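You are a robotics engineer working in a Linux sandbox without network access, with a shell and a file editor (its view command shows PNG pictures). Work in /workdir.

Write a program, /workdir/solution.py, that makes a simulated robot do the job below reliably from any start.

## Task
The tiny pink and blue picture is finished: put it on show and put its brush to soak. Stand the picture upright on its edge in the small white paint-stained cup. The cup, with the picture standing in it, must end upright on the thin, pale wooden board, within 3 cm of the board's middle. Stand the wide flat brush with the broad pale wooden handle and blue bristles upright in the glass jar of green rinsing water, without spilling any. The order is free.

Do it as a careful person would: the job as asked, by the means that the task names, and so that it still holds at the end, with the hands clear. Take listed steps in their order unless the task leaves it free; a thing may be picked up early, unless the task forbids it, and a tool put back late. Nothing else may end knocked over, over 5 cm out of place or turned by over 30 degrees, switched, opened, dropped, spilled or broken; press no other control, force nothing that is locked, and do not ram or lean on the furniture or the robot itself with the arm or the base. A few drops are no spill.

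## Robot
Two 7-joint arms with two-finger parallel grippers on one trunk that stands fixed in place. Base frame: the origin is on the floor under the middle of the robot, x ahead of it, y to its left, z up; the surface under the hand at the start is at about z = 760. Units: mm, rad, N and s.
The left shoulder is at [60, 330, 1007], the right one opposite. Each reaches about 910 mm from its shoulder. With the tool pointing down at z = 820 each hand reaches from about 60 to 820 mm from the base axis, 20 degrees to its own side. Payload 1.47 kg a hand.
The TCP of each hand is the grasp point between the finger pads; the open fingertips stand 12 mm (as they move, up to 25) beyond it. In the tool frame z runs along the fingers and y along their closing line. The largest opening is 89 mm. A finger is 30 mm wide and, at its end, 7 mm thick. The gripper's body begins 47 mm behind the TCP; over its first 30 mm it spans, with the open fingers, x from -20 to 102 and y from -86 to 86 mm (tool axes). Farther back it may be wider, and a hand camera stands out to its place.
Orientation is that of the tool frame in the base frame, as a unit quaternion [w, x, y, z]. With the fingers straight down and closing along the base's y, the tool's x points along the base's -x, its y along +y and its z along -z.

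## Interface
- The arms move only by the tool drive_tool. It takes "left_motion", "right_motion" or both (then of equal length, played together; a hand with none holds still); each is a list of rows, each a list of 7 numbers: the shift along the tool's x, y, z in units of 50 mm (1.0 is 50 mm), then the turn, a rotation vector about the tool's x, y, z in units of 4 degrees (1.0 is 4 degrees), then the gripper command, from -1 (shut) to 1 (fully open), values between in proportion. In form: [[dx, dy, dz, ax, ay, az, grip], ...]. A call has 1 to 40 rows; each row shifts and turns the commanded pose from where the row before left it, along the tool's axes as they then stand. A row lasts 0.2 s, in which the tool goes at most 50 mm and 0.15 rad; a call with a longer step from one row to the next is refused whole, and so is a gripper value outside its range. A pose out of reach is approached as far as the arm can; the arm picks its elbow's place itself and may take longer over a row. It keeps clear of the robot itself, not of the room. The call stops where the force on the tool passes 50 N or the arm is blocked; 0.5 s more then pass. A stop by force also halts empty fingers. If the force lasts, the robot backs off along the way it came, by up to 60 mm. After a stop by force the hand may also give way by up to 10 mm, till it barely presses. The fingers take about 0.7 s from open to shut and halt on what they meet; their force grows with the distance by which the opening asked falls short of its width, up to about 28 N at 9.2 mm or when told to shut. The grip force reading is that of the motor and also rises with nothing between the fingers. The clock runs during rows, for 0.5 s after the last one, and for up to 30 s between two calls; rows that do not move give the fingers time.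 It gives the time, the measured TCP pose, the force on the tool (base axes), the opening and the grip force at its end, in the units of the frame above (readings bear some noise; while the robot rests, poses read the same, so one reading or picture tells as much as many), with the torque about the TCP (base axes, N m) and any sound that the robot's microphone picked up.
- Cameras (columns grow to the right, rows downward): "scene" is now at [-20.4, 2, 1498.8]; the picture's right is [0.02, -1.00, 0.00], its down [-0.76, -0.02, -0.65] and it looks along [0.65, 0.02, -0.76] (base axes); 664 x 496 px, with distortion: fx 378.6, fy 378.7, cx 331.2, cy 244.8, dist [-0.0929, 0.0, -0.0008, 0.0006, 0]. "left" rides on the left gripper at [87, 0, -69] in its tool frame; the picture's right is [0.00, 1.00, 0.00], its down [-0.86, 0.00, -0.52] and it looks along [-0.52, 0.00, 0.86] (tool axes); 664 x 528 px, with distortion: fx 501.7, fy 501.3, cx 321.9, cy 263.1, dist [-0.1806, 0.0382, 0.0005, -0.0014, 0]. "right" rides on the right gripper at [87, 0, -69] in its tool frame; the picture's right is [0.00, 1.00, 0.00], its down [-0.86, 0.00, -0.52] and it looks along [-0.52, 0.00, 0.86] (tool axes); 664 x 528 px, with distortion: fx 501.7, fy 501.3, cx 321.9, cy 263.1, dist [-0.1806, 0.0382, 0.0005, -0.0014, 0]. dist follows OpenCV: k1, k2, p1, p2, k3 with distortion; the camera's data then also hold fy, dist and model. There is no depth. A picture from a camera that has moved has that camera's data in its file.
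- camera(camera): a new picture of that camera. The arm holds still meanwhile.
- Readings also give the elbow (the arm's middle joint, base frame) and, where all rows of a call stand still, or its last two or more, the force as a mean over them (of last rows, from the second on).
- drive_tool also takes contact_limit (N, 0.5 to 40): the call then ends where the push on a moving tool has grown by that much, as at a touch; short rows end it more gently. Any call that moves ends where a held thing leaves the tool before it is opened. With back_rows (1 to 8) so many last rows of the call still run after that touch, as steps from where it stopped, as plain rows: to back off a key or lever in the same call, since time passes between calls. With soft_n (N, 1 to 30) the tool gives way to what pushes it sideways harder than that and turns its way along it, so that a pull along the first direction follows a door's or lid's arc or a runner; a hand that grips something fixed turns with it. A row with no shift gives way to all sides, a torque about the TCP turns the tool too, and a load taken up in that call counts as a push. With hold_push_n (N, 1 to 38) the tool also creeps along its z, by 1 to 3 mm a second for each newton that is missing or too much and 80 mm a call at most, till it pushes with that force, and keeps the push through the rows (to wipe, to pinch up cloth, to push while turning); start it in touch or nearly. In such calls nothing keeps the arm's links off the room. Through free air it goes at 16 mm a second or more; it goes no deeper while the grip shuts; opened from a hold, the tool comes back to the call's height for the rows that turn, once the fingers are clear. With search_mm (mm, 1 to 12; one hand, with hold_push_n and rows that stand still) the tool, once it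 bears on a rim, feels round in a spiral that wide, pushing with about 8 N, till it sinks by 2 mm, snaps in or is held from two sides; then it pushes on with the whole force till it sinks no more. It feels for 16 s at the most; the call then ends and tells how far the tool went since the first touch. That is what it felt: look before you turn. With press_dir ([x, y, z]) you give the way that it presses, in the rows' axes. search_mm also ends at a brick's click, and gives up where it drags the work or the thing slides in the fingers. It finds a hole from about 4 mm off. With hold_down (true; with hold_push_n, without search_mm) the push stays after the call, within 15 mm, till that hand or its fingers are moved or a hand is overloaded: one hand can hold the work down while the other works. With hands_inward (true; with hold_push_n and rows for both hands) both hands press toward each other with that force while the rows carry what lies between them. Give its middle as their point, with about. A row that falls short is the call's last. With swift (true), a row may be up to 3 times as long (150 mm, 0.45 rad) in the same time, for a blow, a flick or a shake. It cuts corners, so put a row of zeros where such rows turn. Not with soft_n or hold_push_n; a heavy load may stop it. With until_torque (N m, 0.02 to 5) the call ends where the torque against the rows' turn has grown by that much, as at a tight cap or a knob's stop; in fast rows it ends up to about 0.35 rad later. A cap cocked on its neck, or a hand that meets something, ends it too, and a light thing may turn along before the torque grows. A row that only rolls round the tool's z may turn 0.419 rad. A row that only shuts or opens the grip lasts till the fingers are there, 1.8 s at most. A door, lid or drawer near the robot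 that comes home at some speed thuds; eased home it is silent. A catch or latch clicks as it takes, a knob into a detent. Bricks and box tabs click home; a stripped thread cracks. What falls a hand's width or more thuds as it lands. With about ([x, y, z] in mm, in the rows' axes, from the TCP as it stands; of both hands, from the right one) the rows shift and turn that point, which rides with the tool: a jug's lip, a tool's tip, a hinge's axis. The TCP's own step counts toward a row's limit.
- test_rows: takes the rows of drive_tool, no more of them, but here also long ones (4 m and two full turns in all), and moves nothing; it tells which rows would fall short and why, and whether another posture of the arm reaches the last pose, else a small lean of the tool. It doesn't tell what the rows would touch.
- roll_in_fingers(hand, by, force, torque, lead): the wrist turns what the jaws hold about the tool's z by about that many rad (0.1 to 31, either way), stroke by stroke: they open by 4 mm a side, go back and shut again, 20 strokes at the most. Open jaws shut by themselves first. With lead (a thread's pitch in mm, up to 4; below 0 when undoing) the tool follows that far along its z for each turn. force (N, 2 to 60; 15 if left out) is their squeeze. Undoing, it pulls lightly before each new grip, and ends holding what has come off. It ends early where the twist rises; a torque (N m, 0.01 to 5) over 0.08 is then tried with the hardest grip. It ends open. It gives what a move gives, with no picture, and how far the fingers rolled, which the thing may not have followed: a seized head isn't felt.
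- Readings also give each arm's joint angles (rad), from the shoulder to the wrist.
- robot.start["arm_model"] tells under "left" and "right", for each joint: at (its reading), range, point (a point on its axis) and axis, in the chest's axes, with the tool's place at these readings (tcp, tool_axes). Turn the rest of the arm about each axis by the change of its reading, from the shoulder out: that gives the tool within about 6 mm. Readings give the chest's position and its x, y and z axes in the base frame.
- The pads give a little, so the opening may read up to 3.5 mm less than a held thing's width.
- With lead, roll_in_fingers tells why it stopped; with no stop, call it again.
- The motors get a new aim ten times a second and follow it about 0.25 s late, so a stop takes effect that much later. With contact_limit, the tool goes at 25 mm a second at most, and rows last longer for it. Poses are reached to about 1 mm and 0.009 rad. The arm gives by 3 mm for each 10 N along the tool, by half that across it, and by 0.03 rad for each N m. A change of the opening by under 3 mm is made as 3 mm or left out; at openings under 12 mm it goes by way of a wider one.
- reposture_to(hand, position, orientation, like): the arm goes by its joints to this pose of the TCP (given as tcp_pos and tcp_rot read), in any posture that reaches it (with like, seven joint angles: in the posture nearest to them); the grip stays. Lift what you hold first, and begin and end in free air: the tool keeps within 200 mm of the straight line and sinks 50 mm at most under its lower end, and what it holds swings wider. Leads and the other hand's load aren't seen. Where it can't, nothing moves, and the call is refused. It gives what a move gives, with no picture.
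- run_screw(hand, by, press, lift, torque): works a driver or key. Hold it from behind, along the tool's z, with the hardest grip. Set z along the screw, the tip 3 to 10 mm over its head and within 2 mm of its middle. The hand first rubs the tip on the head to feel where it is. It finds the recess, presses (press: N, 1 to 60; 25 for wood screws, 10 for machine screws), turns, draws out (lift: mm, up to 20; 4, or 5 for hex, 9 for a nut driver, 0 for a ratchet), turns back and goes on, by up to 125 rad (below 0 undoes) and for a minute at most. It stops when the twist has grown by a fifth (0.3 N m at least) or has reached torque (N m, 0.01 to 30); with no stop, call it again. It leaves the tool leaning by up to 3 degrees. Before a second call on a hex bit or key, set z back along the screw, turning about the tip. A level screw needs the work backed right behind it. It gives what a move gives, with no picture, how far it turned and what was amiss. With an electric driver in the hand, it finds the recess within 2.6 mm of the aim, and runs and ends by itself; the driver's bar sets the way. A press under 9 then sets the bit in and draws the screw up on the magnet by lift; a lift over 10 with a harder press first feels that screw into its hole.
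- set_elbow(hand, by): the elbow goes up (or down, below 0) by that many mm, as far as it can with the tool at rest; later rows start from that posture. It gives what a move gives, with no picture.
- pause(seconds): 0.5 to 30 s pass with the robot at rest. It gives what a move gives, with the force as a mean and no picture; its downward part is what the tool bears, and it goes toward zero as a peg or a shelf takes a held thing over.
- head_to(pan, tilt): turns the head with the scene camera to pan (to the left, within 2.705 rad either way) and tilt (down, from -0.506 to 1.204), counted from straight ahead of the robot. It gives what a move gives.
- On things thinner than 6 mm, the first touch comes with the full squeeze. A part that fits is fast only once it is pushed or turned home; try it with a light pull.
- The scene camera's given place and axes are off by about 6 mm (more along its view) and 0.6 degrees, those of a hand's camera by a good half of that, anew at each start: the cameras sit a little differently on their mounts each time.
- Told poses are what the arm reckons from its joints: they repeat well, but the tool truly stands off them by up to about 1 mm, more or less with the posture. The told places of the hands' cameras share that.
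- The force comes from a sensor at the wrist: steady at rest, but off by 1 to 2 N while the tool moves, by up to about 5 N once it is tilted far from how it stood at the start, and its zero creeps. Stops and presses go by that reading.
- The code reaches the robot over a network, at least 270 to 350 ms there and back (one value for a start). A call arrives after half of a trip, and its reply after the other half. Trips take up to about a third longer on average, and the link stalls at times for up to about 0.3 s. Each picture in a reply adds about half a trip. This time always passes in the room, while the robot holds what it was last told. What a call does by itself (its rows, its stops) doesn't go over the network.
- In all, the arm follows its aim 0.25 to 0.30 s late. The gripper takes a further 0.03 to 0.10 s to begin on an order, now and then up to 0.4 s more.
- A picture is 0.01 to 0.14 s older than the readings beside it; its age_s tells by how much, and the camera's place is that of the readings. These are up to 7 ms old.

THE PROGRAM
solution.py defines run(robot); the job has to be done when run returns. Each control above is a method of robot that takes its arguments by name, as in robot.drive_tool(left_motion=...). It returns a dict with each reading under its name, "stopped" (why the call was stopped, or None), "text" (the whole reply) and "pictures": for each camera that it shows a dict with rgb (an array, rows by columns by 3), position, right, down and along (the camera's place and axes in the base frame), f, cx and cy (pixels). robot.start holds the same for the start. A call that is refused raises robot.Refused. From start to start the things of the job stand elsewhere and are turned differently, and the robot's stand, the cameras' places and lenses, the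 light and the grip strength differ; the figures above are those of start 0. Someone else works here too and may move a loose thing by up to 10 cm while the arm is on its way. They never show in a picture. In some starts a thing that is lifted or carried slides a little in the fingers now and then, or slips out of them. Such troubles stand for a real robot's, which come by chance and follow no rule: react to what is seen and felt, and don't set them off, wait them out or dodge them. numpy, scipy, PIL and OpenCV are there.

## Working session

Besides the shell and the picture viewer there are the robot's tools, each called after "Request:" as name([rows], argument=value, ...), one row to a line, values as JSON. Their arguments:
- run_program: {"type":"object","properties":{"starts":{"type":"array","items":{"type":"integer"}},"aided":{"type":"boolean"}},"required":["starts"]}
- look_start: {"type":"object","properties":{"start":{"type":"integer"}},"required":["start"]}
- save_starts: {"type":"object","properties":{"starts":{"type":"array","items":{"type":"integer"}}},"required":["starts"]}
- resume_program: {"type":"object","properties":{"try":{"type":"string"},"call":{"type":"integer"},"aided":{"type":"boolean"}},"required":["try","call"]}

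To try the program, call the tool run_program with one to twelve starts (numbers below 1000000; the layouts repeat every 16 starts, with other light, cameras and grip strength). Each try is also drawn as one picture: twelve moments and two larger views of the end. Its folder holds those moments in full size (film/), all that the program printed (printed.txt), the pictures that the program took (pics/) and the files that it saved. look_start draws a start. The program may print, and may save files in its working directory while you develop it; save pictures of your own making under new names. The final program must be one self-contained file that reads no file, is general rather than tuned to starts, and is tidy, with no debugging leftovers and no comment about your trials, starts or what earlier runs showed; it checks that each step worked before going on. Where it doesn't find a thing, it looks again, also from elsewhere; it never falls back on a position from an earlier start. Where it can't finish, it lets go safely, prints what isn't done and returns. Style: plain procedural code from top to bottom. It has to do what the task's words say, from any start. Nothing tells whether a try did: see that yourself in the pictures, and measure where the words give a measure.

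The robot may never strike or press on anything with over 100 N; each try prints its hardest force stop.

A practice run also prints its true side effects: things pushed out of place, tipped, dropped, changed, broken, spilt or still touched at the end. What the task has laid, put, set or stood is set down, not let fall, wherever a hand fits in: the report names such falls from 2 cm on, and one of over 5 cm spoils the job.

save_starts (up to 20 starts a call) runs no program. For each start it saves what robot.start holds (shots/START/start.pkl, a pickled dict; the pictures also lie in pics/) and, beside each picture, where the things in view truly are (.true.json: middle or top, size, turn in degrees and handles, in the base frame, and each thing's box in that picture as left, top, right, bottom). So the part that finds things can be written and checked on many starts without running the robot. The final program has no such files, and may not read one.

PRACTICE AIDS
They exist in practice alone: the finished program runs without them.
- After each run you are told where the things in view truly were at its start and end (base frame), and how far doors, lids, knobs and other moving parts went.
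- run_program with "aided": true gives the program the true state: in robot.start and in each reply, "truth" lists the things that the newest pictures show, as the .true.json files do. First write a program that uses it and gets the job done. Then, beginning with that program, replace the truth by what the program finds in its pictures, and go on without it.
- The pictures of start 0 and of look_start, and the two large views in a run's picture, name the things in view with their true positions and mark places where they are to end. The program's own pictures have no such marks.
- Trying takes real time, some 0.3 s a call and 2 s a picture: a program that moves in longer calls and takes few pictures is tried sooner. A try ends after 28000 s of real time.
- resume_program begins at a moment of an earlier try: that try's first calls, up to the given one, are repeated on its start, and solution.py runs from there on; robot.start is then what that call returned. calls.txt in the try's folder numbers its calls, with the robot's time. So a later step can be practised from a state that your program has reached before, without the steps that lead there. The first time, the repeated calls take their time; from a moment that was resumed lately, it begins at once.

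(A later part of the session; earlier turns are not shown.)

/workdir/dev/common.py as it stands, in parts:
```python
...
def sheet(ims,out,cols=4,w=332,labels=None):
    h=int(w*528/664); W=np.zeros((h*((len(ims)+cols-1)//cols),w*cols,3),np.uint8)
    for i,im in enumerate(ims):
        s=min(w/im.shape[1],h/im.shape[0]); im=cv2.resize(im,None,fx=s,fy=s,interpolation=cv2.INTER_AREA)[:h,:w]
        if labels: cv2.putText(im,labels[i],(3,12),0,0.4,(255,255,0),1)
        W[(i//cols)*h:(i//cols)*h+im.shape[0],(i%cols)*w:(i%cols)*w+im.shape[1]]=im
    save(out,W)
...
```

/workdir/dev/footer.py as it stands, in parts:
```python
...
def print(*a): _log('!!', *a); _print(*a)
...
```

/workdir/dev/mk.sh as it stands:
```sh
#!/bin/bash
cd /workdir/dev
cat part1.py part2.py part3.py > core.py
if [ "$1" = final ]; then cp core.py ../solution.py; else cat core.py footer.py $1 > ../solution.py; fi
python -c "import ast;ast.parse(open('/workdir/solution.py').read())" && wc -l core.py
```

Request:
run_program(starts=[2000,2001,2002,2003,2004,2005,2006,2007,2008,2009,2010,2011])

```text
start 2000: the program ran to its end; ended at 360 s after 161 calls; force stops 0; side effects: none; picture: runs/034_start2000/film.png
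truly, at the start (base frame, mm): acrylic picture tile middle [385.0, 21.0, 762.0], turned -163.0 degrees; white mixing cup middle [533.0, 79.0, 790.0], turned -37.0 degrees; birch plaque middle [403.0, 150.0, 764.0], turned -84.0 degrees; flat wash brush middle [509.0, -88.0, 763.0], turned -78.0 degrees; rinsing jar middle [653.0, 124.0, 812.0], turned 60.0 degrees; frosted mixing slab middle [370.0, 330.0, 763.0], turned -95.0 degrees; sponge middle [520.0, 380.0, 776.0]; water mister trigger middle [750.0, 221.0, 940.0], turned to -0.0 degrees (shut 0.0, open 20.0); paint palette middle [364.0, -271.0, 765.0], turned -86.0 degrees; kitchen roll middle [740.0, 380.0, 875.0], turned -90.0 degrees; crumpled paper wad middle [497.0, -276.0, 780.0], turned -90.0 degrees; slate bottle cap middle [662.0, -234.0, 857.0], turned -110.0 degrees; green yarn loop middle [535.0, -204.0, 765.0]
truly, at the end (base frame, mm): acrylic picture tile middle [402.0, 150.0, 808.0], turned 62.0 degrees; white mixing cup middle [402.0, 150.0, 799.0], turned -38.0 degrees; birch plaque middle [403.0, 150.0, 764.0], turned -84.0 degrees; flat wash brush middle [631.0, 131.0, 838.0], turned -19.0 degrees; rinsing jar middle [653.0, 124.0, 812.0], turned 60.0 degrees; unfinished landscape painting middle [355.0, -575.0, 766.0], turned -93.0 degrees; cream liner brush middle [374.0, -399.0, 764.0], turned 32.0 degrees; blue flat brush middle [345.0, -390.0, 771.0], turned 24.0 degrees; grey mixing plate middle [395.0, -435.0, 760.0], turned -90.0 degrees; birch spotter brush middle [367.0, -385.0, 765.0], turned 26.0 degrees; amber round brush middle [355.0, -382.0, 764.0], turned 26.0 degrees; black rigger brush middle [354.0, -367.0, 769.0], turned 19.0 degrees; black long brush middle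 [338.0, -374.0, 763.0], turned 19.0 degrees; silver shader brush middle [326.0, -357.0, 764.0], turned 12.0 degrees; yellow yarn scrap middle [470.0, -452.0, 776.0]; slate blue brush middle [352.0, -360.0, 763.0], turned 14.0 degrees
truly, parts that move: water mister trigger turns from 0 (shut) to 20 (open) degrees: -0 at the start, -0 to -0 on the way, -0 at the end; paint turntable turns from 0 (shut) to 360 (open) degrees: -0 at the start, -0 to -0 on the way, -0 at the end
Setback: the brush has slipped in the right hand
Done: the picture stands in the cup on the board, and the brush in the jar.

start 2001: the program ran to its end; ended at 370 s after 166 calls; force stops 0; side effects: none; picture: runs/034_start2001/film.png
truly, at the start (base frame, mm): acrylic picture tile middle [367.0, 37.0, 762.0], turned -53.0 degrees; white mixing cup middle [478.0, -18.0, 790.0], turned -77.0 degrees; birch plaque middle [523.0, 242.0, 764.0], turned 107.0 degrees; flat wash brush middle [280.0, -86.0, 763.0], turned 172.0 degrees; rinsing jar middle [524.0, 92.0, 812.0], turned -42.0 degrees; crumpled paper wad middle [447.0, -226.0, 780.0], turned -90.0 degrees; slate bottle cap middle [612.0, -184.0, 857.0], turned -110.0 degrees; paint palette middle [314.0, -221.0, 765.0], turned -86.0 degrees; green yarn loop middle [485.0, -154.0, 765.0]; teal filbert brush middle [409.0, -282.0, 766.0], turned 25.0 degrees; navy bottle cap middle [625.0, -251.0, 857.0], turned -50.0 degrees; blue pencil middle [506.0, -213.0, 763.0], turned 98.0 degrees; grey crochet hook middle [514.0, -203.0, 763.0], turned 101.0 degrees; slate paint bottle middle [612.0, -184.0, 821.0], turned -110.0 degrees; rust bottle cap middle [662.0, -139.0, 857.0], turned -170.0 degrees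; green round brush middle [313.0, -288.0, 763.0], turned 4.0 degrees
truly, at the end (base frame, mm): acrylic picture tile middle [526.0, 245.0, 808.0], turned -100.0 degrees; white mixing cup middle [525.0, 246.0, 799.0], turned -41.0 degrees; birch plaque middle [523.0, 242.0, 764.0], turned 107.0 degrees; flat wash brush middle [502.0, 101.0, 838.0], turned -28.0 degrees; rinsing jar middle [524.0, 92.0, 812.0], turned -42.0 degrees; unfinished landscape painting middle [305.0, -525.0, 766.0], turned -93.0 degrees; small test panel middle [285.0, -650.0, 762.0], turned -98.0 degrees; frosted mixing slab middle [320.0, 380.0, 763.0], turned -95.0 degrees; yellow yarn scrap middle [420.0, -402.0, 776.0]; grey mixing plate middle [345.0, -385.0, 760.0], turned -90.0 degrees; cream liner brush middle [324.0, -349.0, 764.0], turned 32.0 degrees; red lead box middle [422.0, -409.0, 767.0], turned -143.0 degrees; green yarn ball middle [473.0, -432.0, 783.0]; blue flat brush middle [295.0, -340.0, 771.0], turned 24.0 degrees; sponge middle [470.0, 430.0, 776.0]; birch spotter brush middle [317.0, -335.0, 765.0], turned 26.0 degrees
truly, parts that move: water mister trigger turns from 0 (shut) to 20 (open) degrees: -0 at the start, -0 to -0 on the way, -0 at the end
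Setback: the cup has been moved
Done: the picture stands in the cup on the board, and the brush in the jar.

start 2002: the program ran to its end; ended at 357 s after 161 calls; force stops 0; side effects: none; picture: runs/034_start2002/film.png
truly, at the start (base frame, mm): acrylic picture tile middle [324.0, 23.0, 762.0], turned 59.0 degrees; white mixing cup middle [413.0, -18.0, 790.0], turned -5.0 degrees; birch plaque middle [462.0, 242.0, 764.0], turned -176.0 degrees; flat wash brush middle [352.0, -87.0, 763.0], turned -10.0 degrees; rinsing jar middle [540.0, 51.0, 812.0], turned 67.0 degrees; crumpled paper wad middle [447.0, -226.0, 780.0], turned -90.0 degrees; slate bottle cap middle [612.0, -184.0, 857.0], turned -110.0 degrees; green yarn loop middle [485.0, -154.0, 765.0]; paint palette middle [314.0, -221.0, 765.0], turned -86.0 degrees; blue pencil middle [506.0, -213.0, 763.0], turned 98.0 degrees; grey crochet hook middle [514.0, -203.0, 763.0], turned 101.0 degrees; slate paint bottle middle [612.0, -184.0, 821.0], turned -110.0 degrees; rust bottle cap middle [662.0, -139.0, 857.0], turned -170.0 degrees; teal filbert brush middle [409.0, -282.0, 766.0], turned 25.0 degrees; navy bottle cap middle [625.0, -251.0, 857.0], turned -50.0 degrees; green round brush middle [313.0, -288.0, 763.0], turned 4.0 degrees
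truly, at the end (base frame, mm): acrylic picture tile middle [461.0, 240.0, 808.0], turned -103.0 degrees; white mixing cup middle [461.0, 241.0, 799.0], turned 27.0 degrees; birch plaque middle [462.0, 242.0, 764.0], turned -176.0 degrees; flat wash brush middle [519.0, 62.0, 838.0], turned -30.0 degrees; rinsing jar middle [540.0, 51.0, 812.0], turned 67.0 degrees; unfinished landscape painting middle [305.0, -525.0, 766.0], turned -93.0 degrees; small test panel middle [285.0, -650.0, 762.0], turned -98.0 degrees; frosted mixing slab middle [320.0, 380.0, 763.0], turned -95.0 degrees; grey mixing plate middle [345.0, -385.0, 760.0], turned -90.0 degrees; yellow yarn scrap middle [420.0, -402.0, 776.0]; cream liner brush middle [324.0, -349.0, 764.0], turned 32.0 degrees; red lead box middle [423.0, -409.0, 767.0], turned -143.0 degrees; green yarn ball middle [473.0, -432.0, 783.0]; blue flat brush middle [295.0, -340.0, 771.0], turned 24.0 degrees; birch spotter brush middle [317.0, -335.0, 765.0], turned 26.0 degrees; sponge middle [470.0, 430.0, 776.0]
truly, parts that move: water mister trigger turns from 0 (shut) to 20 (open) degrees: -0 at the start, -0 to -0 on the way, -0 at the end
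Setback: the tile has slipped in the right hand
Done: the picture stands in the cup on the board, and the brush in the jar.

start 2003: the program ran to its end; ended at 478 s after 191 calls; force stops 0; side effects: none; picture: runs/034_start2003/film.png
truly, at the start (base frame, mm): acrylic picture tile middle [541.0, 18.0, 762.0], turned 90.0 degrees; white mixing cup middle [637.0, 50.0, 790.0], turned -63.0 degrees; birch plaque middle [437.0, -1.0, 764.0], turned 97.0 degrees; flat wash brush middle [489.0, -99.0, 763.0], turned 171.0 degrees; rinsing jar middle [535.0, 265.0, 812.0], turned 8.0 degrees; frosted mixing slab middle [370.0, 330.0, 763.0], turned -95.0 degrees; paint palette middle [364.0, -271.0, 765.0], turned -86.0 degrees; crumpled paper wad middle [497.0, -276.0, 780.0], turned -90.0 degrees; green yarn loop middle [535.0, -204.0, 765.0]; slate bottle cap middle [662.0, -234.0, 857.0], turned -110.0 degrees
truly, at the end (base frame, mm): acrylic picture tile middle [437.0, 1.0, 808.0], turned 131.0 degrees; white mixing cup middle [438.0, 1.0, 799.0], turned -83.0 degrees; birch plaque middle [437.0, -1.0, 764.0], turned 97.0 degrees; flat wash brush middle [513.0, 271.0, 838.0], turned -4.0 degrees; rinsing jar middle [535.0, 265.0, 812.0], turned 8.0 degrees; unfinished landscape painting middle [355.0, -575.0, 766.0], turned -93.0 degrees; cream liner brush middle [374.0, -399.0, 764.0], turned 32.0 degrees; blue flat brush middle [345.0, -390.0, 771.0], turned 24.0 degrees; grey mixing plate middle [395.0, -435.0, 760.0], turned -90.0 degrees; birch spotter brush middle [367.0, -385.0, 765.0], turned 26.0 degrees; amber round brush middle [355.0, -381.0, 764.0], turned 26.0 degrees; black rigger brush middle [354.0,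 -367.0, 769.0], turned 19.0 degrees; black long brush middle [338.0, -374.0, 763.0], turned 19.0 degrees; silver shader brush middle [326.0, -356.0, 764.0], turned 12.0 degrees; yellow yarn scrap middle [470.0, -452.0, 776.0]; slate blue brush middle [352.0, -359.0, 763.0], turned 14.0 degrees
truly, parts that move: water mister trigger turns from 0 (shut) to 20 (open) degrees: -0 at the start, -0 to -0 on the way, -0 at the end
Setback: the left hand did not get hold of the tile
Setback: the brush has slipped in the right hand
Done: the picture stands in the cup on the board, and the brush in the jar.

start 2004: the program ran to its end; ended at 420 s after 177 calls; force stops 0; side effects: none; picture: runs/034_start2004/film.png
truly, at the start (base frame, mm): acrylic picture tile middle [353.0, 96.0, 762.0], turned -124.0 degrees; white mixing cup middle [631.0, -64.0, 790.0], turned 97.0 degrees; birch plaque middle [517.0, 120.0, 764.0], turned -54.0 degrees; flat wash brush middle [361.0, -115.0, 763.0], turned 141.0 degrees; rinsing jar middle [500.0, -65.0, 812.0], turned -75.0 degrees; frosted mixing slab middle [420.0, 330.0, 763.0], turned -95.0 degrees; paint palette middle [414.0, -271.0, 765.0], turned -86.0 degrees; green round brush middle [413.0, -338.0, 763.0], turned 4.0 degrees; black detail brush middle [355.0, -351.0, 762.0], turned 8.0 degrees; silver shader brush middle [376.0, -357.0, 764.0], turned 12.0 degrees; crumpled paper wad middle [547.0, -276.0, 780.0], turned -90.0 degrees; black rigger brush middle [404.0, -367.0, 769.0], turned 19.0 degrees; slate blue brush middle [402.0, -360.0, 763.0], turned 14.0 degrees; blue flat brush middle [395.0, -390.0, 771.0], turned 24.0 degrees; black long brush middle [388.0, -374.0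, 763.0], turned 19.0 degrees; teal filbert brush middle [509.0, -332.0, 766.0], turned 25.0 degrees
truly, at the end (base frame, mm): acrylic picture tile middle [517.0, 117.0, 808.0], turned -115.0 degrees; white mixing cup middle [518.0, 118.0, 799.0], turned 116.0 degrees; birch plaque middle [517.0, 120.0, 764.0], turned -54.0 degrees; flat wash brush middle [480.0, -78.0, 838.0], turned 31.0 degrees; rinsing jar middle [500.0, -65.0, 812.0], turned -75.0 degrees; unfinished landscape painting middle [405.0, -575.0, 766.0], turned -93.0 degrees; blue flat brush middle [395.0, -390.0, 771.0], turned 24.0 degrees; cream liner brush middle [424.0, -399.0, 764.0], turned 32.0 degrees; birch spotter brush middle [417.0, -385.0, 765.0], turned 26.0 degrees; black long brush middle [388.0, -374.0, 763.0], turned 19.0 degrees; amber round brush middle [405.0, -382.0, 764.0], turned 26.0 degrees; black rigger brush middle [404.0, -367.0, 769.0], turned 19.0 degrees; grey mixing plate middle [445.0, -435.0, 760.0], turned -90.0 degrees; silver shader brush middle [376.0, -357.0, 764.0], turned 12.0 degrees; black detail brush middle [355.0, -351.0, 762.0], turned 8.0 degrees; slate blue brush middle [402.0, -360.0, 763.0], turned 14.0 degrees
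truly, parts that move: water mister trigger turns from 0 (shut) to 20 (open) degrees: -0 at the start, -0 to -0 on the way, -0 at the end
Setback: the cup has been moved
Setback: the brush has slipped in the right hand
Done: the picture stands in the cup on the board, and the brush in the jar.

start 2005: the program ran to its end; ended at 398 s after 172 calls; force stops 0; side effects: none; picture: runs/034_start2005/film.png
truly, at the start (base frame, mm): acrylic picture tile middle [414.0, -27.0, 762.0], turned 155.0 degrees; white mixing cup middle [642.0, -74.0, 790.0], turned -51.0 degrees; birch plaque middle [530.0, 46.0, 764.0], turned 78.0 degrees; flat wash brush middle [409.0, -158.0, 763.0], turned -9.0 degrees; rinsing jar middle [666.0, 200.0, 812.0], turned -167.0 degrees; frosted mixing slab middle [420.0, 330.0, 763.0], turned -95.0 degrees; paint palette middle [414.0, -271.0, 765.0], turned -86.0 degrees; crumpled paper wad middle [547.0, -276.0, 780.0], turned -90.0 degrees; green round brush middle [413.0, -338.0, 763.0], turned 4.0 degrees; sponge middle [570.0, 380.0, 776.0]; black detail brush middle [355.0, -351.0, 762.0], turned 8.0 degrees; green yarn loop middle [585.0, -204.0, 765.0]; silver shader brush middle [376.0, -357.0, 764.0], turned 12.0 degrees; slate blue brush middle [402.0, -360.0, 763.0], turned 14.0 degrees; black rigger brush middle [404.0, -367.0, 769.0], turned 19.0 degrees
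truly, at the end (base frame, mm): acrylic picture tile middle [532.0, 47.0, 808.0], turned 59.0 degrees; white mixing cup middle [532.0, 47.0, 799.0], turned -39.0 degrees; birch plaque middle [530.0, 46.0, 764.0], turned 78.0 degrees; flat wash brush middle [643.0, 206.0, 838.0], turned -12.0 degrees; rinsing jar middle [666.0, 200.0, 812.0], turned -167.0 degrees; unfinished landscape painting middle [405.0, -575.0, 766.0], turned -93.0 degrees; blue flat brush middle [395.0, -390.0, 771.0], turned 24.0 degrees; cream liner brush middle [424.0, -399.0, 764.0], turned 32.0 degrees; birch spotter brush middle [417.0, -385.0, 765.0], turned 26.0 degrees; black long brush middle [388.0, -374.0, 763.0], turned 19.0 degrees; amber round brush middle [405.0, -382.0, 764.0], turned 26.0 degrees; black rigger brush middle [404.0, -367.0, 769.0], turned 19.0 degrees; grey mixing plate middle [445.0, -435.0, 760.0], turned -90.0 degrees; silver shader brush middle [376.0, -357.0, 764.0], turned 12.0 degrees; black detail brush middle [355.0, -351.0, 762.0], turned 8.0 degrees; slate blue brush middle [402.0, -360.0, 763.0], turned 14.0 degrees
truly, parts that move: water mister trigger turns from 0 (shut) to 20 (open) degrees: -0 at the start, -0 to -0 on the way, -0 at the end
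Setback: the cup has been moved
Setback: the right hand was stopped early at [701. -37. 825.]
Done: the picture stands in the cup on the board, and the brush in the jar.

start 2006: the program ran to its end; ended at 363 s after 167 calls; force stops 0; side effects: none; picture: runs/034_start2006/film.png
truly, at the start (base frame, mm): acrylic picture tile middle [313.0, 19.0, 762.0], turned 153.0 degrees; white mixing cup middle [432.0, -78.0, 790.0], turned -9.0 degrees; birch plaque middle [415.0, 143.0, 764.0], turned 164.0 degrees; flat wash brush middle [296.0, -99.0, 763.0], turned 160.0 degrees; rinsing jar middle [554.0, 111.0, 812.0], turned -67.0 degrees; frosted mixing slab middle [320.0, 330.0, 763.0], turned -95.0 degrees; water mister trigger middle [700.0, 221.0, 940.0], turned to -0.0 degrees (shut 0.0, open 20.0); sponge middle [470.0, 380.0, 776.0]; slate bottle cap middle [612.0, -234.0, 857.0], turned -110.0 degrees; crumpled paper wad middle [447.0, -276.0, 780.0], turned -90.0 degrees; green yarn loop middle [485.0, -204.0, 765.0]; paint palette middle [314.0, -271.0, 765.0], turned -86.0 degrees; rust bottle cap middle [662.0, -189.0, 857.0], turned -170.0 degrees; navy bottle cap middle [625.0, -301.0, 857.0], turned -50.0 degrees; slate paint bottle middle [612.0, -234.0, 821.0], turned -110.0 degrees; water mister middle [700.0, 190.0, 872.0], turned -90.0 degrees
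truly, at the end (base frame, mm): acrylic picture tile middle [417.0, 145.0, 808.0], turned 62.0 degrees; white mixing cup middle [416.0, 145.0, 799.0], turned 19.0 degrees; birch plaque middle [415.0, 143.0, 764.0], turned 164.0 degrees; flat wash brush middle [532.0, 120.0, 838.0], turned -26.0 degrees; rinsing jar middle [554.0, 111.0, 812.0], turned -67.0 degrees; unfinished landscape painting middle [305.0, -575.0, 766.0], turned -93.0 degrees; grey mixing plate middle [345.0, -435.0, 760.0], turned -90.0 degrees; cream liner brush middle [324.0, -399.0, 764.0], turned 32.0 degrees; yellow yarn scrap middle [420.0, -452.0, 776.0]; blue flat brush middle [295.0, -390.0, 771.0], turned 24.0 degrees; birch spotter brush middle [317.0, -385.0, 765.0], turned 26.0 degrees; red lead box middle [422.0, -459.0, 767.0], turned -143.0 degrees; amber round brush middle [305.0, -382.0, 764.0], turned 26.0 degrees; black rigger brush middle [304.0, -367.0, 769.0], turned 19.0 degrees; black long brush middle [288.0, -374.0, 763.0], turned 19.0 degrees; green yarn ball middle [473.0, -482.0, 783.0]
truly, parts that move: water mister trigger turns from 0 (shut) to 20 (open) degrees: -0 at the start, -0 to -0 on the way, -0 at the end
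Setback: the cup is not where it was seen
Done: the picture stands in the cup on the board, and the brush in the jar.

start 2007: the program ran to its end; ended at 360 s after 149 calls; force stops 0; side effects: none; picture: runs/034_start2007/film.png
truly, at the start (base frame, mm): acrylic picture tile middle [358.0, 44.0, 762.0], turned 64.0 degrees; white mixing cup middle [639.0, -45.0, 790.0], turned 97.0 degrees; birch plaque middle [336.0, 194.0, 764.0], turned 167.0 degrees; flat wash brush middle [489.0, -40.0, 763.0], turned -53.0 degrees; rinsing jar middle [639.0, 66.0, 812.0], turned 139.0 degrees; paint palette middle [364.0, -271.0, 765.0], turned -86.0 degrees; crumpled paper wad middle [497.0, -276.0, 780.0], turned -90.0 degrees; green yarn loop middle [535.0, -204.0, 765.0]; frosted mixing slab middle [370.0, 330.0, 763.0], turned -95.0 degrees; green round brush middle [363.0, -338.0, 763.0], turned 4.0 degrees; slate bottle cap middle [662.0, -234.0, 857.0], turned -110.0 degrees; teal filbert brush middle [459.0, -332.0, 766.0], turned 25.0 degrees; slate blue brush middle [352.0, -360.0, 763.0], turned 14.0 degrees; black rigger brush middle [354.0, -367.0, 769.0], turned 19.0 degrees; silver shader brush middle [326.0, -357.0, 764.0], turned 12.0 degrees; black detail brush middle [305.0, -351.0, 762.0], turned 8.0 degrees
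truly, at the end (base frame, mm): acrylic picture tile middle [336.0, 196.0, 808.0], turned 64.0 degrees; white mixing cup middle [337.0, 195.0, 799.0], turned 133.0 degrees; birch plaque middle [336.0, 194.0, 764.0], turned 167.0 degrees; flat wash brush middle [617.0, 76.0, 838.0], turned -24.0 degrees; rinsing jar middle [639.0, 66.0, 812.0], turned 139.0 degrees; unfinished landscape painting middle [355.0, -575.0, 766.0], turned -93.0 degrees; cream liner brush middle [374.0, -399.0, 764.0], turned 32.0 degrees; blue flat brush middle [345.0, -390.0, 771.0], turned 24.0 degrees; grey mixing plate middle [395.0, -435.0, 760.0], turned -90.0 degrees; birch spotter brush middle [367.0, -385.0, 765.0], turned 26.0 degrees; amber round brush middle [355.0, -382.0, 764.0], turned 26.0 degrees; black rigger brush middle [354.0, -367.0, 769.0], turned 19.0 degrees; black long brush middle [338.0, -374.0, 763.0], turned 19.0 degrees; silver shader brush middle [326.0, -357.0, 764.0], turned 12.0 degrees; yellow yarn scrap middle [470.0, -452.0, 776.0]; slate blue brush middle [352.0, -360.0, 763.0], turned 14.0 degrees
truly, parts that move: water mister trigger turns from 0 (shut) to 20 (open) degrees: -0 at the start, -0 to -0 on the way, -0 at the end
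Done: the picture stands in the cup on the board, and the brush in the jar.

start 2008: the program ran to its end; ended at 365 s after 160 calls; force stops 0; side effects: none; picture: runs/034_start2008/film.png
truly, at the start (base frame, mm): acrylic picture tile middle [320.0, -114.0, 762.0], turned 135.0 degrees; white mixing cup middle [467.0, -59.0, 790.0], turned 40.0 degrees; birch plaque middle [355.0, 81.0, 764.0], turned 166.0 degrees; flat wash brush middle [511.0, -143.0, 763.0], turned 3.0 degrees; rinsing jar middle [613.0, -12.0, 812.0], turned -28.0 degrees; frosted mixing slab middle [370.0, 280.0, 763.0], turned -95.0 degrees; water mister trigger middle [750.0, 171.0, 940.0], turned to -0.0 degrees (shut 0.0, open 20.0); paint palette middle [364.0, -321.0, 765.0], turned -86.0 degrees; sponge middle [520.0, 330.0, 776.0]; crumpled paper wad middle [497.0, -326.0, 780.0], turned -90.0 degrees; green round brush middle [363.0, -388.0, 763.0], turned 4.0 degrees; green yarn loop middle [535.0, -254.0, 765.0]
truly, at the end (base frame, mm): acrylic picture tile middle [356.0, 84.0, 808.0], turned 50.0 degrees; white mixing cup middle [356.0, 83.0, 799.0], turned 46.0 degrees; birch plaque middle [355.0, 81.0, 764.0], turned 166.0 degrees; flat wash brush middle [595.0, 3.0, 838.0], turned -31.0 degrees; rinsing jar middle [613.0, -12.0, 812.0], turned -28.0 degrees; blue flat brush middle [345.0, -440.0, 771.0], turned 24.0 degrees; cream liner brush middle [374.0, -449.0, 764.0], turned 32.0 degrees; birch spotter brush middle [367.0, -435.0, 765.0], turned 26.0 degrees; black rigger brush middle [354.0, -417.0, 769.0], turned 19.0 degrees; amber round brush middle [355.0, -431.0, 764.0], turned 26.0 degrees; black long brush middle [338.0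, -424.0, 763.0], turned 19.0 degrees; grey mixing plate middle [395.0, -485.0, 760.0], turned -90.0 degrees; unfinished landscape painting middle [355.0, -625.0, 766.0], turned -93.0 degrees; silver shader brush middle [326.0, -406.0, 764.0], turned 12.0 degrees; black detail brush middle [305.0, -401.0, 762.0], turned 8.0 degrees; slate blue brush middle [352.0, -409.0, 763.0], turned 14.0 degrees
truly, parts that move: water mister trigger turns from 0 (shut) to 20 (open) degrees: -0 at the start, -0 to -0 on the way, -0 at the end
Setback: the cup has been moved
Done: the picture stands in the cup on the board, and the brush in the jar.

start 2009: the program ran to its end; ended at 334 s after 147 calls; force stops 0; side effects: none; picture: runs/034_start2009/film.png
truly, at the start (base frame, mm): acrylic picture tile middle [264.0, -68.0, 762.0], turned 25.0 degrees; white mixing cup middle [519.0, 27.0, 790.0], turned 170.0 degrees; birch plaque middle [316.0, 170.0, 764.0], turned 131.0 degrees; flat wash brush middle [429.0, -51.0, 763.0], turned -96.0 degrees; rinsing jar middle [586.0, 127.0, 812.0], turned 84.0 degrees; water mister trigger middle [700.0, 221.0, 940.0], turned to -0.0 degrees (shut 0.0, open 20.0); crumpled paper wad middle [447.0, -276.0, 780.0], turned -90.0 degrees; paint palette middle [314.0, -271.0, 765.0], turned -86.0 degrees; green yarn loop middle [485.0, -204.0, 765.0]; slate bottle cap middle [612.0, -234.0, 857.0], turned -110.0 degrees; frosted mixing slab middle [320.0, 330.0, 763.0], turned -95.0 degrees; sponge middle [470.0, 380.0, 776.0]; teal filbert brush middle [409.0, -332.0, 766.0], turned 25.0 degrees; blue pencil middle [506.0, -263.0, 763.0], turned 98.0 degrees; grey crochet hook middle [514.0, -253.0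, 763.0], turned 101.0 degrees; green round brush middle [313.0, -338.0, 763.0], turned 4.0 degrees
truly, at the end (base frame, mm): acrylic picture tile middle [318.0, 171.0, 808.0], turned 58.0 degrees; white mixing cup middle [317.0, 170.0, 799.0], turned 172.0 degrees; birch plaque middle [316.0, 170.0, 764.0], turned 131.0 degrees; flat wash brush middle [565.0, 137.0, 838.0], turned -21.0 degrees; rinsing jar middle [586.0, 127.0, 812.0], turned 84.0 degrees; unfinished landscape painting middle [305.0, -575.0, 766.0], turned -93.0 degrees; grey mixing plate middle [345.0, -435.0, 760.0], turned -90.0 degrees; cream liner brush middle [324.0, -399.0, 764.0], turned 32.0 degrees; yellow yarn scrap middle [420.0, -452.0, 776.0]; blue flat brush middle [295.0, -390.0, 771.0], turned 24.0 degrees; birch spotter brush middle [317.0, -385.0, 765.0], turned 26.0 degrees; red lead box middle [422.0, -459.0, 767.0], turned -143.0 degrees; amber round brush middle [305.0, -382.0, 764.0], turned 26.0 degrees; black rigger brush middle [304.0, -367.0, 769.0], turned 19.0 degrees; black long brush middle [288.0, -374.0, 763.0], turned 19.0 degrees; green yarn ball middle [473.0, -482.0, 783.0]
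truly, parts that move: water mister trigger turns from 0 (shut) to 20 (open) degrees: -0 at the start, -0 to -0 on the way, -0 at the end
Done: the picture stands in the cup on the board, and the brush in the jar.

start 2010: the program ran to its end; ended at 366 s after 162 calls; force stops 0; side effects: none; picture: runs/034_start2010/film.png
truly, at the start (base frame, mm): acrylic picture tile middle [401.0, 131.0, 762.0], turned 28.0 degrees; white mixing cup middle [368.0, 23.0, 790.0], turned 118.0 degrees; birch plaque middle [263.0, 217.0, 764.0], turned -104.0 degrees; flat wash brush middle [367.0, -86.0, 763.0], turned 1.0 degrees; rinsing jar middle [546.0, 187.0, 812.0], turned 77.0 degrees; water mister trigger middle [700.0, 271.0, 940.0], turned to -0.0 degrees (shut 0.0, open 20.0); kitchen roll middle [690.0, 430.0, 875.0], turned -90.0 degrees; sponge middle [470.0, 430.0, 776.0]; frosted mixing slab middle [320.0, 380.0, 763.0], turned -95.0 degrees; water mister middle [700.0, 240.0, 872.0], turned -90.0 degrees; slate bottle cap middle [612.0, -184.0, 857.0], turned -110.0 degrees; crumpled paper wad middle [447.0, -226.0, 780.0], turned -90.0 degrees; green yarn loop middle [485.0, -154.0, 765.0]; rust bottle cap middle [662.0, -139.0, 857.0], turned -170.0 degrees; slate paint bottle middle [612.0, -184.0, 821.0], turned -110.0 degrees; navy bottle cap middle [625.0, -251.0, 857.0], turned -50.0 degrees
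truly, at the end (base frame, mm): acrylic picture tile middle [263.0, 219.0, 808.0], turned 61.0 degrees; white mixing cup middle [264.0, 218.0, 799.0], turned 133.0 degrees; birch plaque middle [263.0, 217.0, 764.0], turned -104.0 degrees; flat wash brush middle [525.0, 196.0, 838.0], turned -16.0 degrees; rinsing jar middle [546.0, 187.0, 812.0], turned 77.0 degrees; unfinished landscape painting middle [305.0, -525.0, 766.0], turned -93.0 degrees; small test panel middle [285.0, -650.0, 762.0], turned -98.0 degrees; frosted mixing slab middle [320.0, 380.0, 763.0], turned -95.0 degrees; grey mixing plate middle [345.0, -385.0, 760.0], turned -90.0 degrees; yellow yarn scrap middle [420.0, -402.0, 776.0]; cream liner brush middle [324.0, -349.0, 764.0], turned 32.0 degrees; red lead box middle [422.0, -409.0, 767.0], turned -143.0 degrees; green yarn ball middle [473.0, -432.0, 783.0]; blue flat brush middle [295.0, -340.0, 771.0], turned 24.0 degrees; sponge middle [470.0, 430.0, 776.0]; birch spotter brush middle [317.0, -335.0, 765.0], turned 26.0 degrees
truly, parts that move: water mister trigger turns from 0 (shut) to 20 (open) degrees: -0 at the start, -0 to -0 on the way, -0 at the end
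Setback: the tile has slipped in the right hand
Done: the picture stands in the cup on the board, and the brush in the jar.

start 2011: the program ran to its end; ended at 417 s after 177 calls; force stops 0; side effects: none; picture: runs/034_start2011/film.png
truly, at the start (base frame, mm): acrylic picture tile middle [345.0, -81.0, 762.0], turned -150.0 degrees; white mixing cup middle [461.0, -176.0, 790.0], turned -30.0 degrees; birch plaque middle [558.0, -13.0, 764.0], turned 76.0 degrees; flat wash brush middle [247.0, -140.0, 763.0], turned -81.0 degrees; rinsing jar middle [598.0, 153.0, 812.0], turned -115.0 degrees; water mister trigger middle [700.0, 171.0, 940.0], turned to -0.0 degrees (shut 0.0, open 20.0); crumpled paper wad middle [447.0, -326.0, 780.0], turned -90.0 degrees; paint palette middle [314.0, -321.0, 765.0], turned -86.0 degrees; slate bottle cap middle [612.0, -284.0, 857.0], turned -110.0 degrees; green yarn loop middle [485.0, -254.0, 765.0]; water mister middle [700.0, 140.0, 872.0], turned -90.0 degrees; rust bottle cap middle [662.0, -239.0, 857.0], turned -170.0 degrees; teal filbert brush middle [409.0, -382.0, 766.0], turned 25.0 degrees; frosted mixing slab middle [320.0, 280.0, 763.0], turned -95.0 degrees; blue pencil middle [506.0, -313.0, 763.0], turned 98.0 degrees; grey crochet hook middle [514.0, -303.0, 763.0], turned 101.0 degrees
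truly, at the end (base frame, mm): acrylic picture tile middle [561.0, -15.0, 808.0], turned 122.0 degrees; white mixing cup middle [561.0, -15.0, 799.0], turned -19.0 degrees; birch plaque middle [558.0, -13.0, 764.0], turned 76.0 degrees; flat wash brush middle [575.0, 158.0, 838.0], turned -18.0 degrees; rinsing jar middle [598.0, 153.0, 812.0], turned -115.0 degrees; blue flat brush middle [295.0, -440.0, 771.0], turned 24.0 degrees; cream liner brush middle [324.0, -449.0, 764.0], turned 32.0 degrees; grey mixing plate middle [345.0, -485.0, 760.0], turned -90.0 degrees; birch spotter brush middle [317.0, -435.0, 765.0], turned 26.0 degrees; amber round brush middle [305.0, -431.0, 764.0], turned 26.0 degrees; black rigger brush middle [304.0, -417.0, 769.0], turned 19.0 degrees; yellow yarn scrap middle [420.0, -502.0, 776.0]; black long brush middle [288.0, -424.0, 763.0], turned 19.0 degrees; unfinished landscape painting middle [305.0, -625.0, 766.0], turned -93.0 degrees; slate blue brush middle [302.0, -409.0, 763.0], turned 14.0 degrees; silver shader brush middle [276.0, -406.0, 764.0], turned 12.0 degrees
truly, parts that move: water mister trigger turns from 0 (shut) to 20 (open) degrees: -0 at the start, -0 to -0 on the way, -0 at the end
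Setback: the tile has slipped in the right hand
Setback: the tile has slipped in the left hand
Done: the picture stands in the cup on the board, and the brush in the jar.
```

```bash
cd /workdir; ls runs/034_start2005 runs/034_start2005/pics | head -120 | tr '\n' ' '; sed -n 38,75p runs/034_start2005/calls.txt | cut -c1-220
```

```text
runs/034_start2005: calls.txt film film.png pics printed.txt solution.py  runs/034_start2005/pics: 000_left.json 000_left.png 000_right.json 000_right.png 000_scene.json 000_scene.png 008_scene.json 008_scene.png 010_left.json 010_left.png 014_right.json 014_right.png 017_right.json 017_right.png 021_left.json 021_left.png 023_left.json 023_left.png 026_left.json 026_left.png 032_right.json 032_right.png 035_right.json 035_right.png 037_right.json 037_right.png 041_right.json 041_right.png 045_left.json 045_left.png 050_right.json 050_right.png 052_right.json 052_right.png 056_right.json 056_right.png 060_right.json 060_right.png 062_right.json 062_right.png 065_scene.json 065_scene.png 068_right.json 068_right.png 070_right.json 070_right.png 074_right.json 074_right.png 080_scene.json 080_scene.png 082_right.json 082_right.png 085_right.json 085_right.png 088_right.json 088_right.png 095_right.json 095_right.png 102_scene.json 102_scene.png 104_left.json 104_left.png 106_left.json 106_left.png 109_scene.json 109_scene.png 111_right.json 111_right.png 114_right.json 114_right.png 132_left.json 132_left.png 135_left.json 135_left.png 139_left.json 139_left.png 147_scene.json 147_scene.png 149_left.json 149_left.png 151_scene.json 151_scene.png 153_right.json 153_right.png 156_right.json 156_right.png 173_left.json 173_left.png 176_left.json 176_left.png 179_left.json 179_left.png 187_scene.json 187_scene.png 189_left.json 189_left.png 191_scene.json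 191_scene.png 193_left.json 193_left.png 195_left.json 195_left.png 197_scene.json 197_scene.png 199_left.json 199_left.png 201_scene.json 201_scene.png 203_left.json 203_left.png 38 102.2 s drive_tool
39 102.5 s camera
40 104.8 s drive_tool
41 108.0 s drive_tool
42 108.4 s camera
43 110.6 s drive_tool
44 111.6 s drive_tool
45 112.0 s camera
46 113.5 s drive_tool
47 113.8 s camera
48 121.2 s drive_tool
49 121.5 s camera
50 129.1 s drive_tool
51 129.4 s camera
52 131.6 s drive_tool
53 131.9 s camera
54 133.4 s drive_tool
55 136.7 s drive_tool
56 137.0 s camera
57 139.4 s drive_tool
58 140.7 s drive_tool
59 143.1 s drive_tool
60 149.6 s drive_tool
61 149.9 s camera
62 157.3 s drive_tool
63 157.7 s camera
64 160.1 s drive_tool
65 160.3 s camera
66 162.6 s drive_tool
67 165.9 s drive_tool
68 166.2 s camera
69 169.5 s drive_tool
70 170.7 s drive_tool
71 171.9 s drive_tool
72 174.6 s drive_tool
73 177.3 s drive_tool
74 177.6 s camera
75 180.0 s drive_tool
```

View /workdir/runs/034_start2005/film.png

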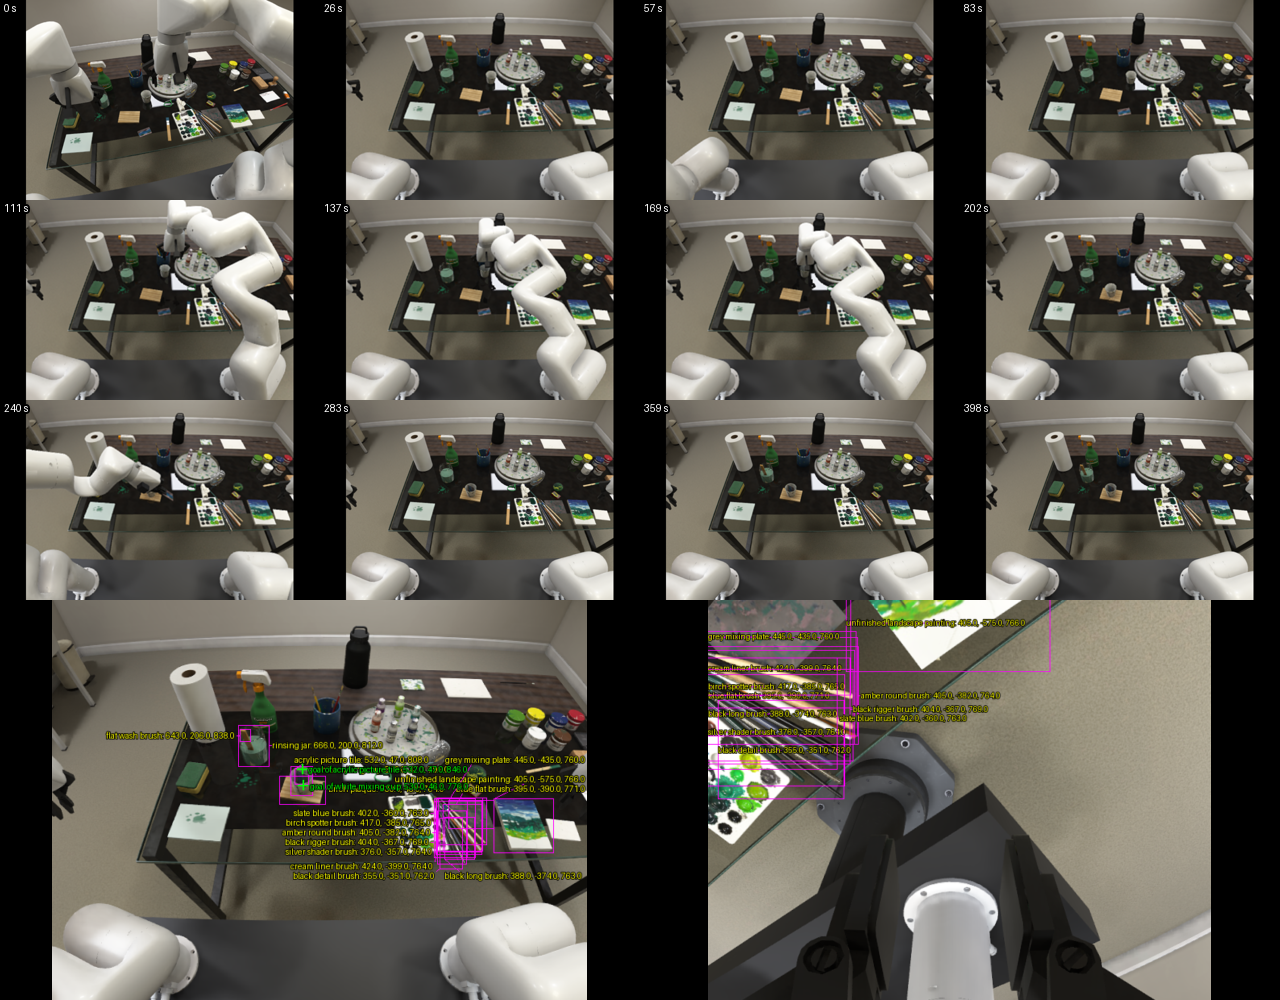

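```bash
cd /workdir/dev; ls ../runs/034_start2006/pics/*.png | xargs -n1 basename | tr '\n' ' '; python - <<'E'
from common import *
import cv2
def L(p): return cv2.imread(p)[...,::-1].copy()
fs=['../runs/034_start2005/pics/'+n+'.png' for n in ('060_right','062_right','065_scene','070_right','074_right','080_scene','082_right','085_right','088_right')]
sheet([L(f) for f in fs],'m1.png',cols=3,w=520,labels=[f[-13:] for f in fs])
E
```

```text
000_left.png 000_right.png 000_scene.png 008_scene.png 010_left.png 014_right.png 017_right.png 021_left.png 023_left.png 026_left.png 032_right.png 035_right.png 037_right.png 043_left.png 045_left.png 048_left.png 050_left.png 054_left.png 057_left.png 060_left.png 062_left.png 064_left.png 067_scene.png 069_right.png 071_right.png 074_right.png 076_right.png 080_right.png 088_right.png 094_scene.png 096_left.png 098_left.png 101_scene.png 103_right.png 106_right.png 125_left.png 128_left.png 132_left.png 140_scene.png 142_left.png 144_scene.png 146_right.png 149_right.png 167_left.png 170_left.png 173_left.png 181_scene.png 183_left.png 185_scene.png 187_left.png 189_left.png 191_scene.png 193_left.png 195_scene.png 197_left.png 
```

View /workdir/dev/m1.png

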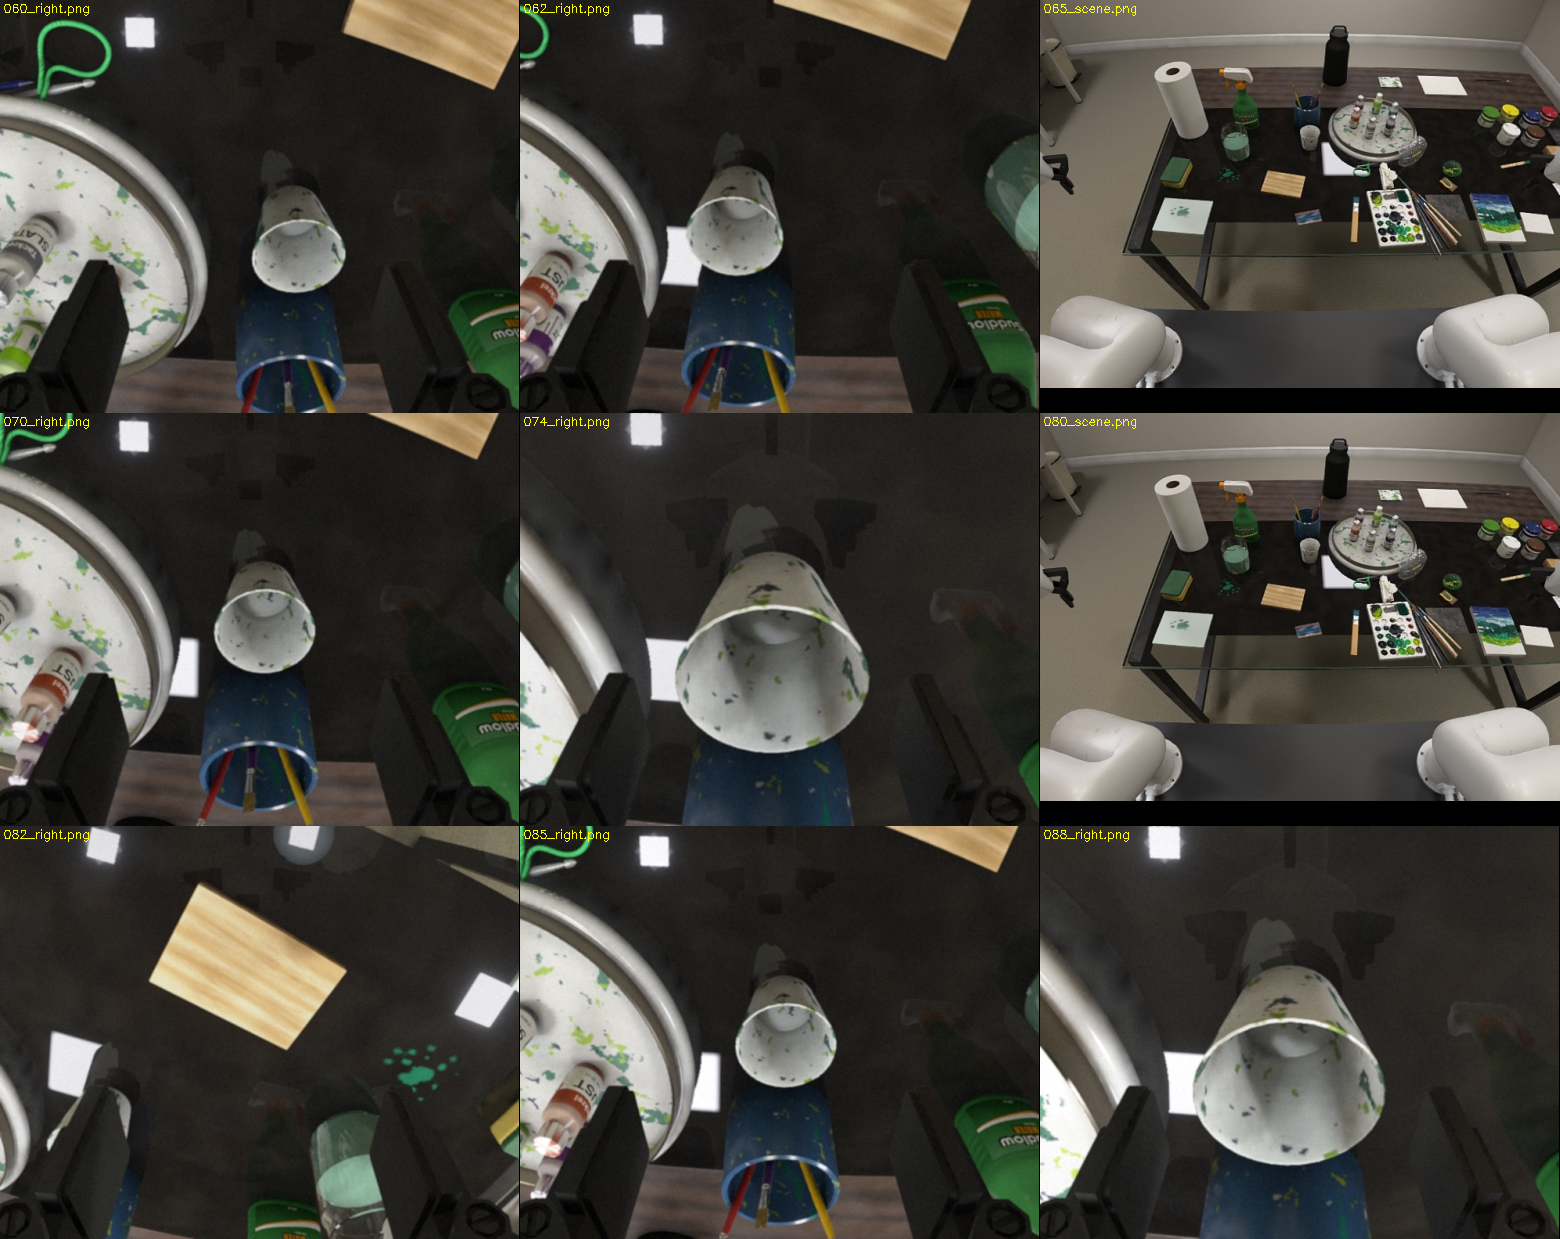

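```bash
cd /workdir/dev; cat > moved.py <<'E'
import glob,re,numpy as np
seen=set()
for d in sorted(glob.glob('/workdir/runs/*/log.txt')):
    if '/032' in d: continue
    L=open(d).read().split('\n'); last={}; gripped=set(); st=d.split('start')[1].split('/')[0]
    for l in L:
        m=re.match(r' +truth (\w+) (\[.*?\]) tilt (\S+) yaw (\S+)',l)
        if m:
            n,p=m[1],np.array(eval(m[2]))
            if n in last and n not in gripped and np.hypot(*(p-last[n])[:2])>15 and abs(p[2]-last[n][2])<3 and (st,n) not in seen:
                seen.add((st,n))
                far=min(np.hypot(p[0]-60,p[1]-s) for s in (330,-330))
                print(d.split('/')[-2],n,last[n][:2],'->',p[:2],'d %.0f'%np.hypot(*(p-last[n])[:2]),'far %.0f'%far)
            last[n]=p
        m=re.match(r'\d+ [\d.]+ (\S*)grip/set_fingers . \[(.*?)\] w ([\d.]+) ([\d.]+)',l)
        if m and float(m[4])>5:
            w=float(m[3]); gripped.add('cup' if w>58 else 'tile' if w>35 else 'brush' if w>12 else '')
E
python moved.py; ./mk.sh
```

```text
010_start1 tile [367.  37.] -> [411.  -3.] d 59 far 480
010_start11 tile [345. -81.] -> [ 359. -141.] d 62 far 354
010_start2 cup [413. -18.] -> [488. -50.] d 82 far 511
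010_start4 tile [353.  96.] -> [409. 171.] d 94 far 384
011_start10 cup [368.  23.] -> [433.  24.] d 65 far 482
011_start9 tile [264. -68.] -> [ 341. -120.] d 93 far 351
013_start28 tile [302. 151.] -> [294.  68.] d 83 far 351
016_start18 tile [324.  23.] -> [406.  21.] d 82 far 464
021_start104 tile [ 320. -114.] -> [ 320. -204.] d 90 far 289
022_start103 cup [639. -45.] -> [600. -81.] d 53 far 595
023_start107 brush [ 247. -140.] -> [ 321. -147.] d 74 far 319
023_start110 brush [ 365. -179.] -> [ 312. -169.] d 54 far 299
023_start111 tile [340. -19.] -> [281. -98.] d 99 far 320
023_start115 tile [541.  18.] -> [548. 104.] d 86 far 538
024_start104 cup [467. -59.] -> [524.  11.] d 90 far 563
024_start118 cup [432. -78.] -> [502. -54.] d 74 far 521
024_start119 tile [358.  44.] -> [363. -39.] d 83 far 420
024_start120 tile [ 320. -114.] -> [362. -74.] d 58 far 396
029_start127 brush [433. -21.] -> [528. -30.] d 95 far 556
029_start129 tile [367.  37.] -> [420.   8.] d 60 far 483
029_start134 brush [296. -99.] -> [ 341. -154.] d 71 far 332
033_start139 brush [ 247. -140.] -> [280. -77.] d 71 far 335
033_start140 cup [480.  21.] -> [493. 118.] d 98 far 482
033_start143 cup [543. -68.] -> [491. -82.] d 54 far 497
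033_start144 cup [533.  79.] -> [579.  31.] d 66 far 599
959 core.py
```

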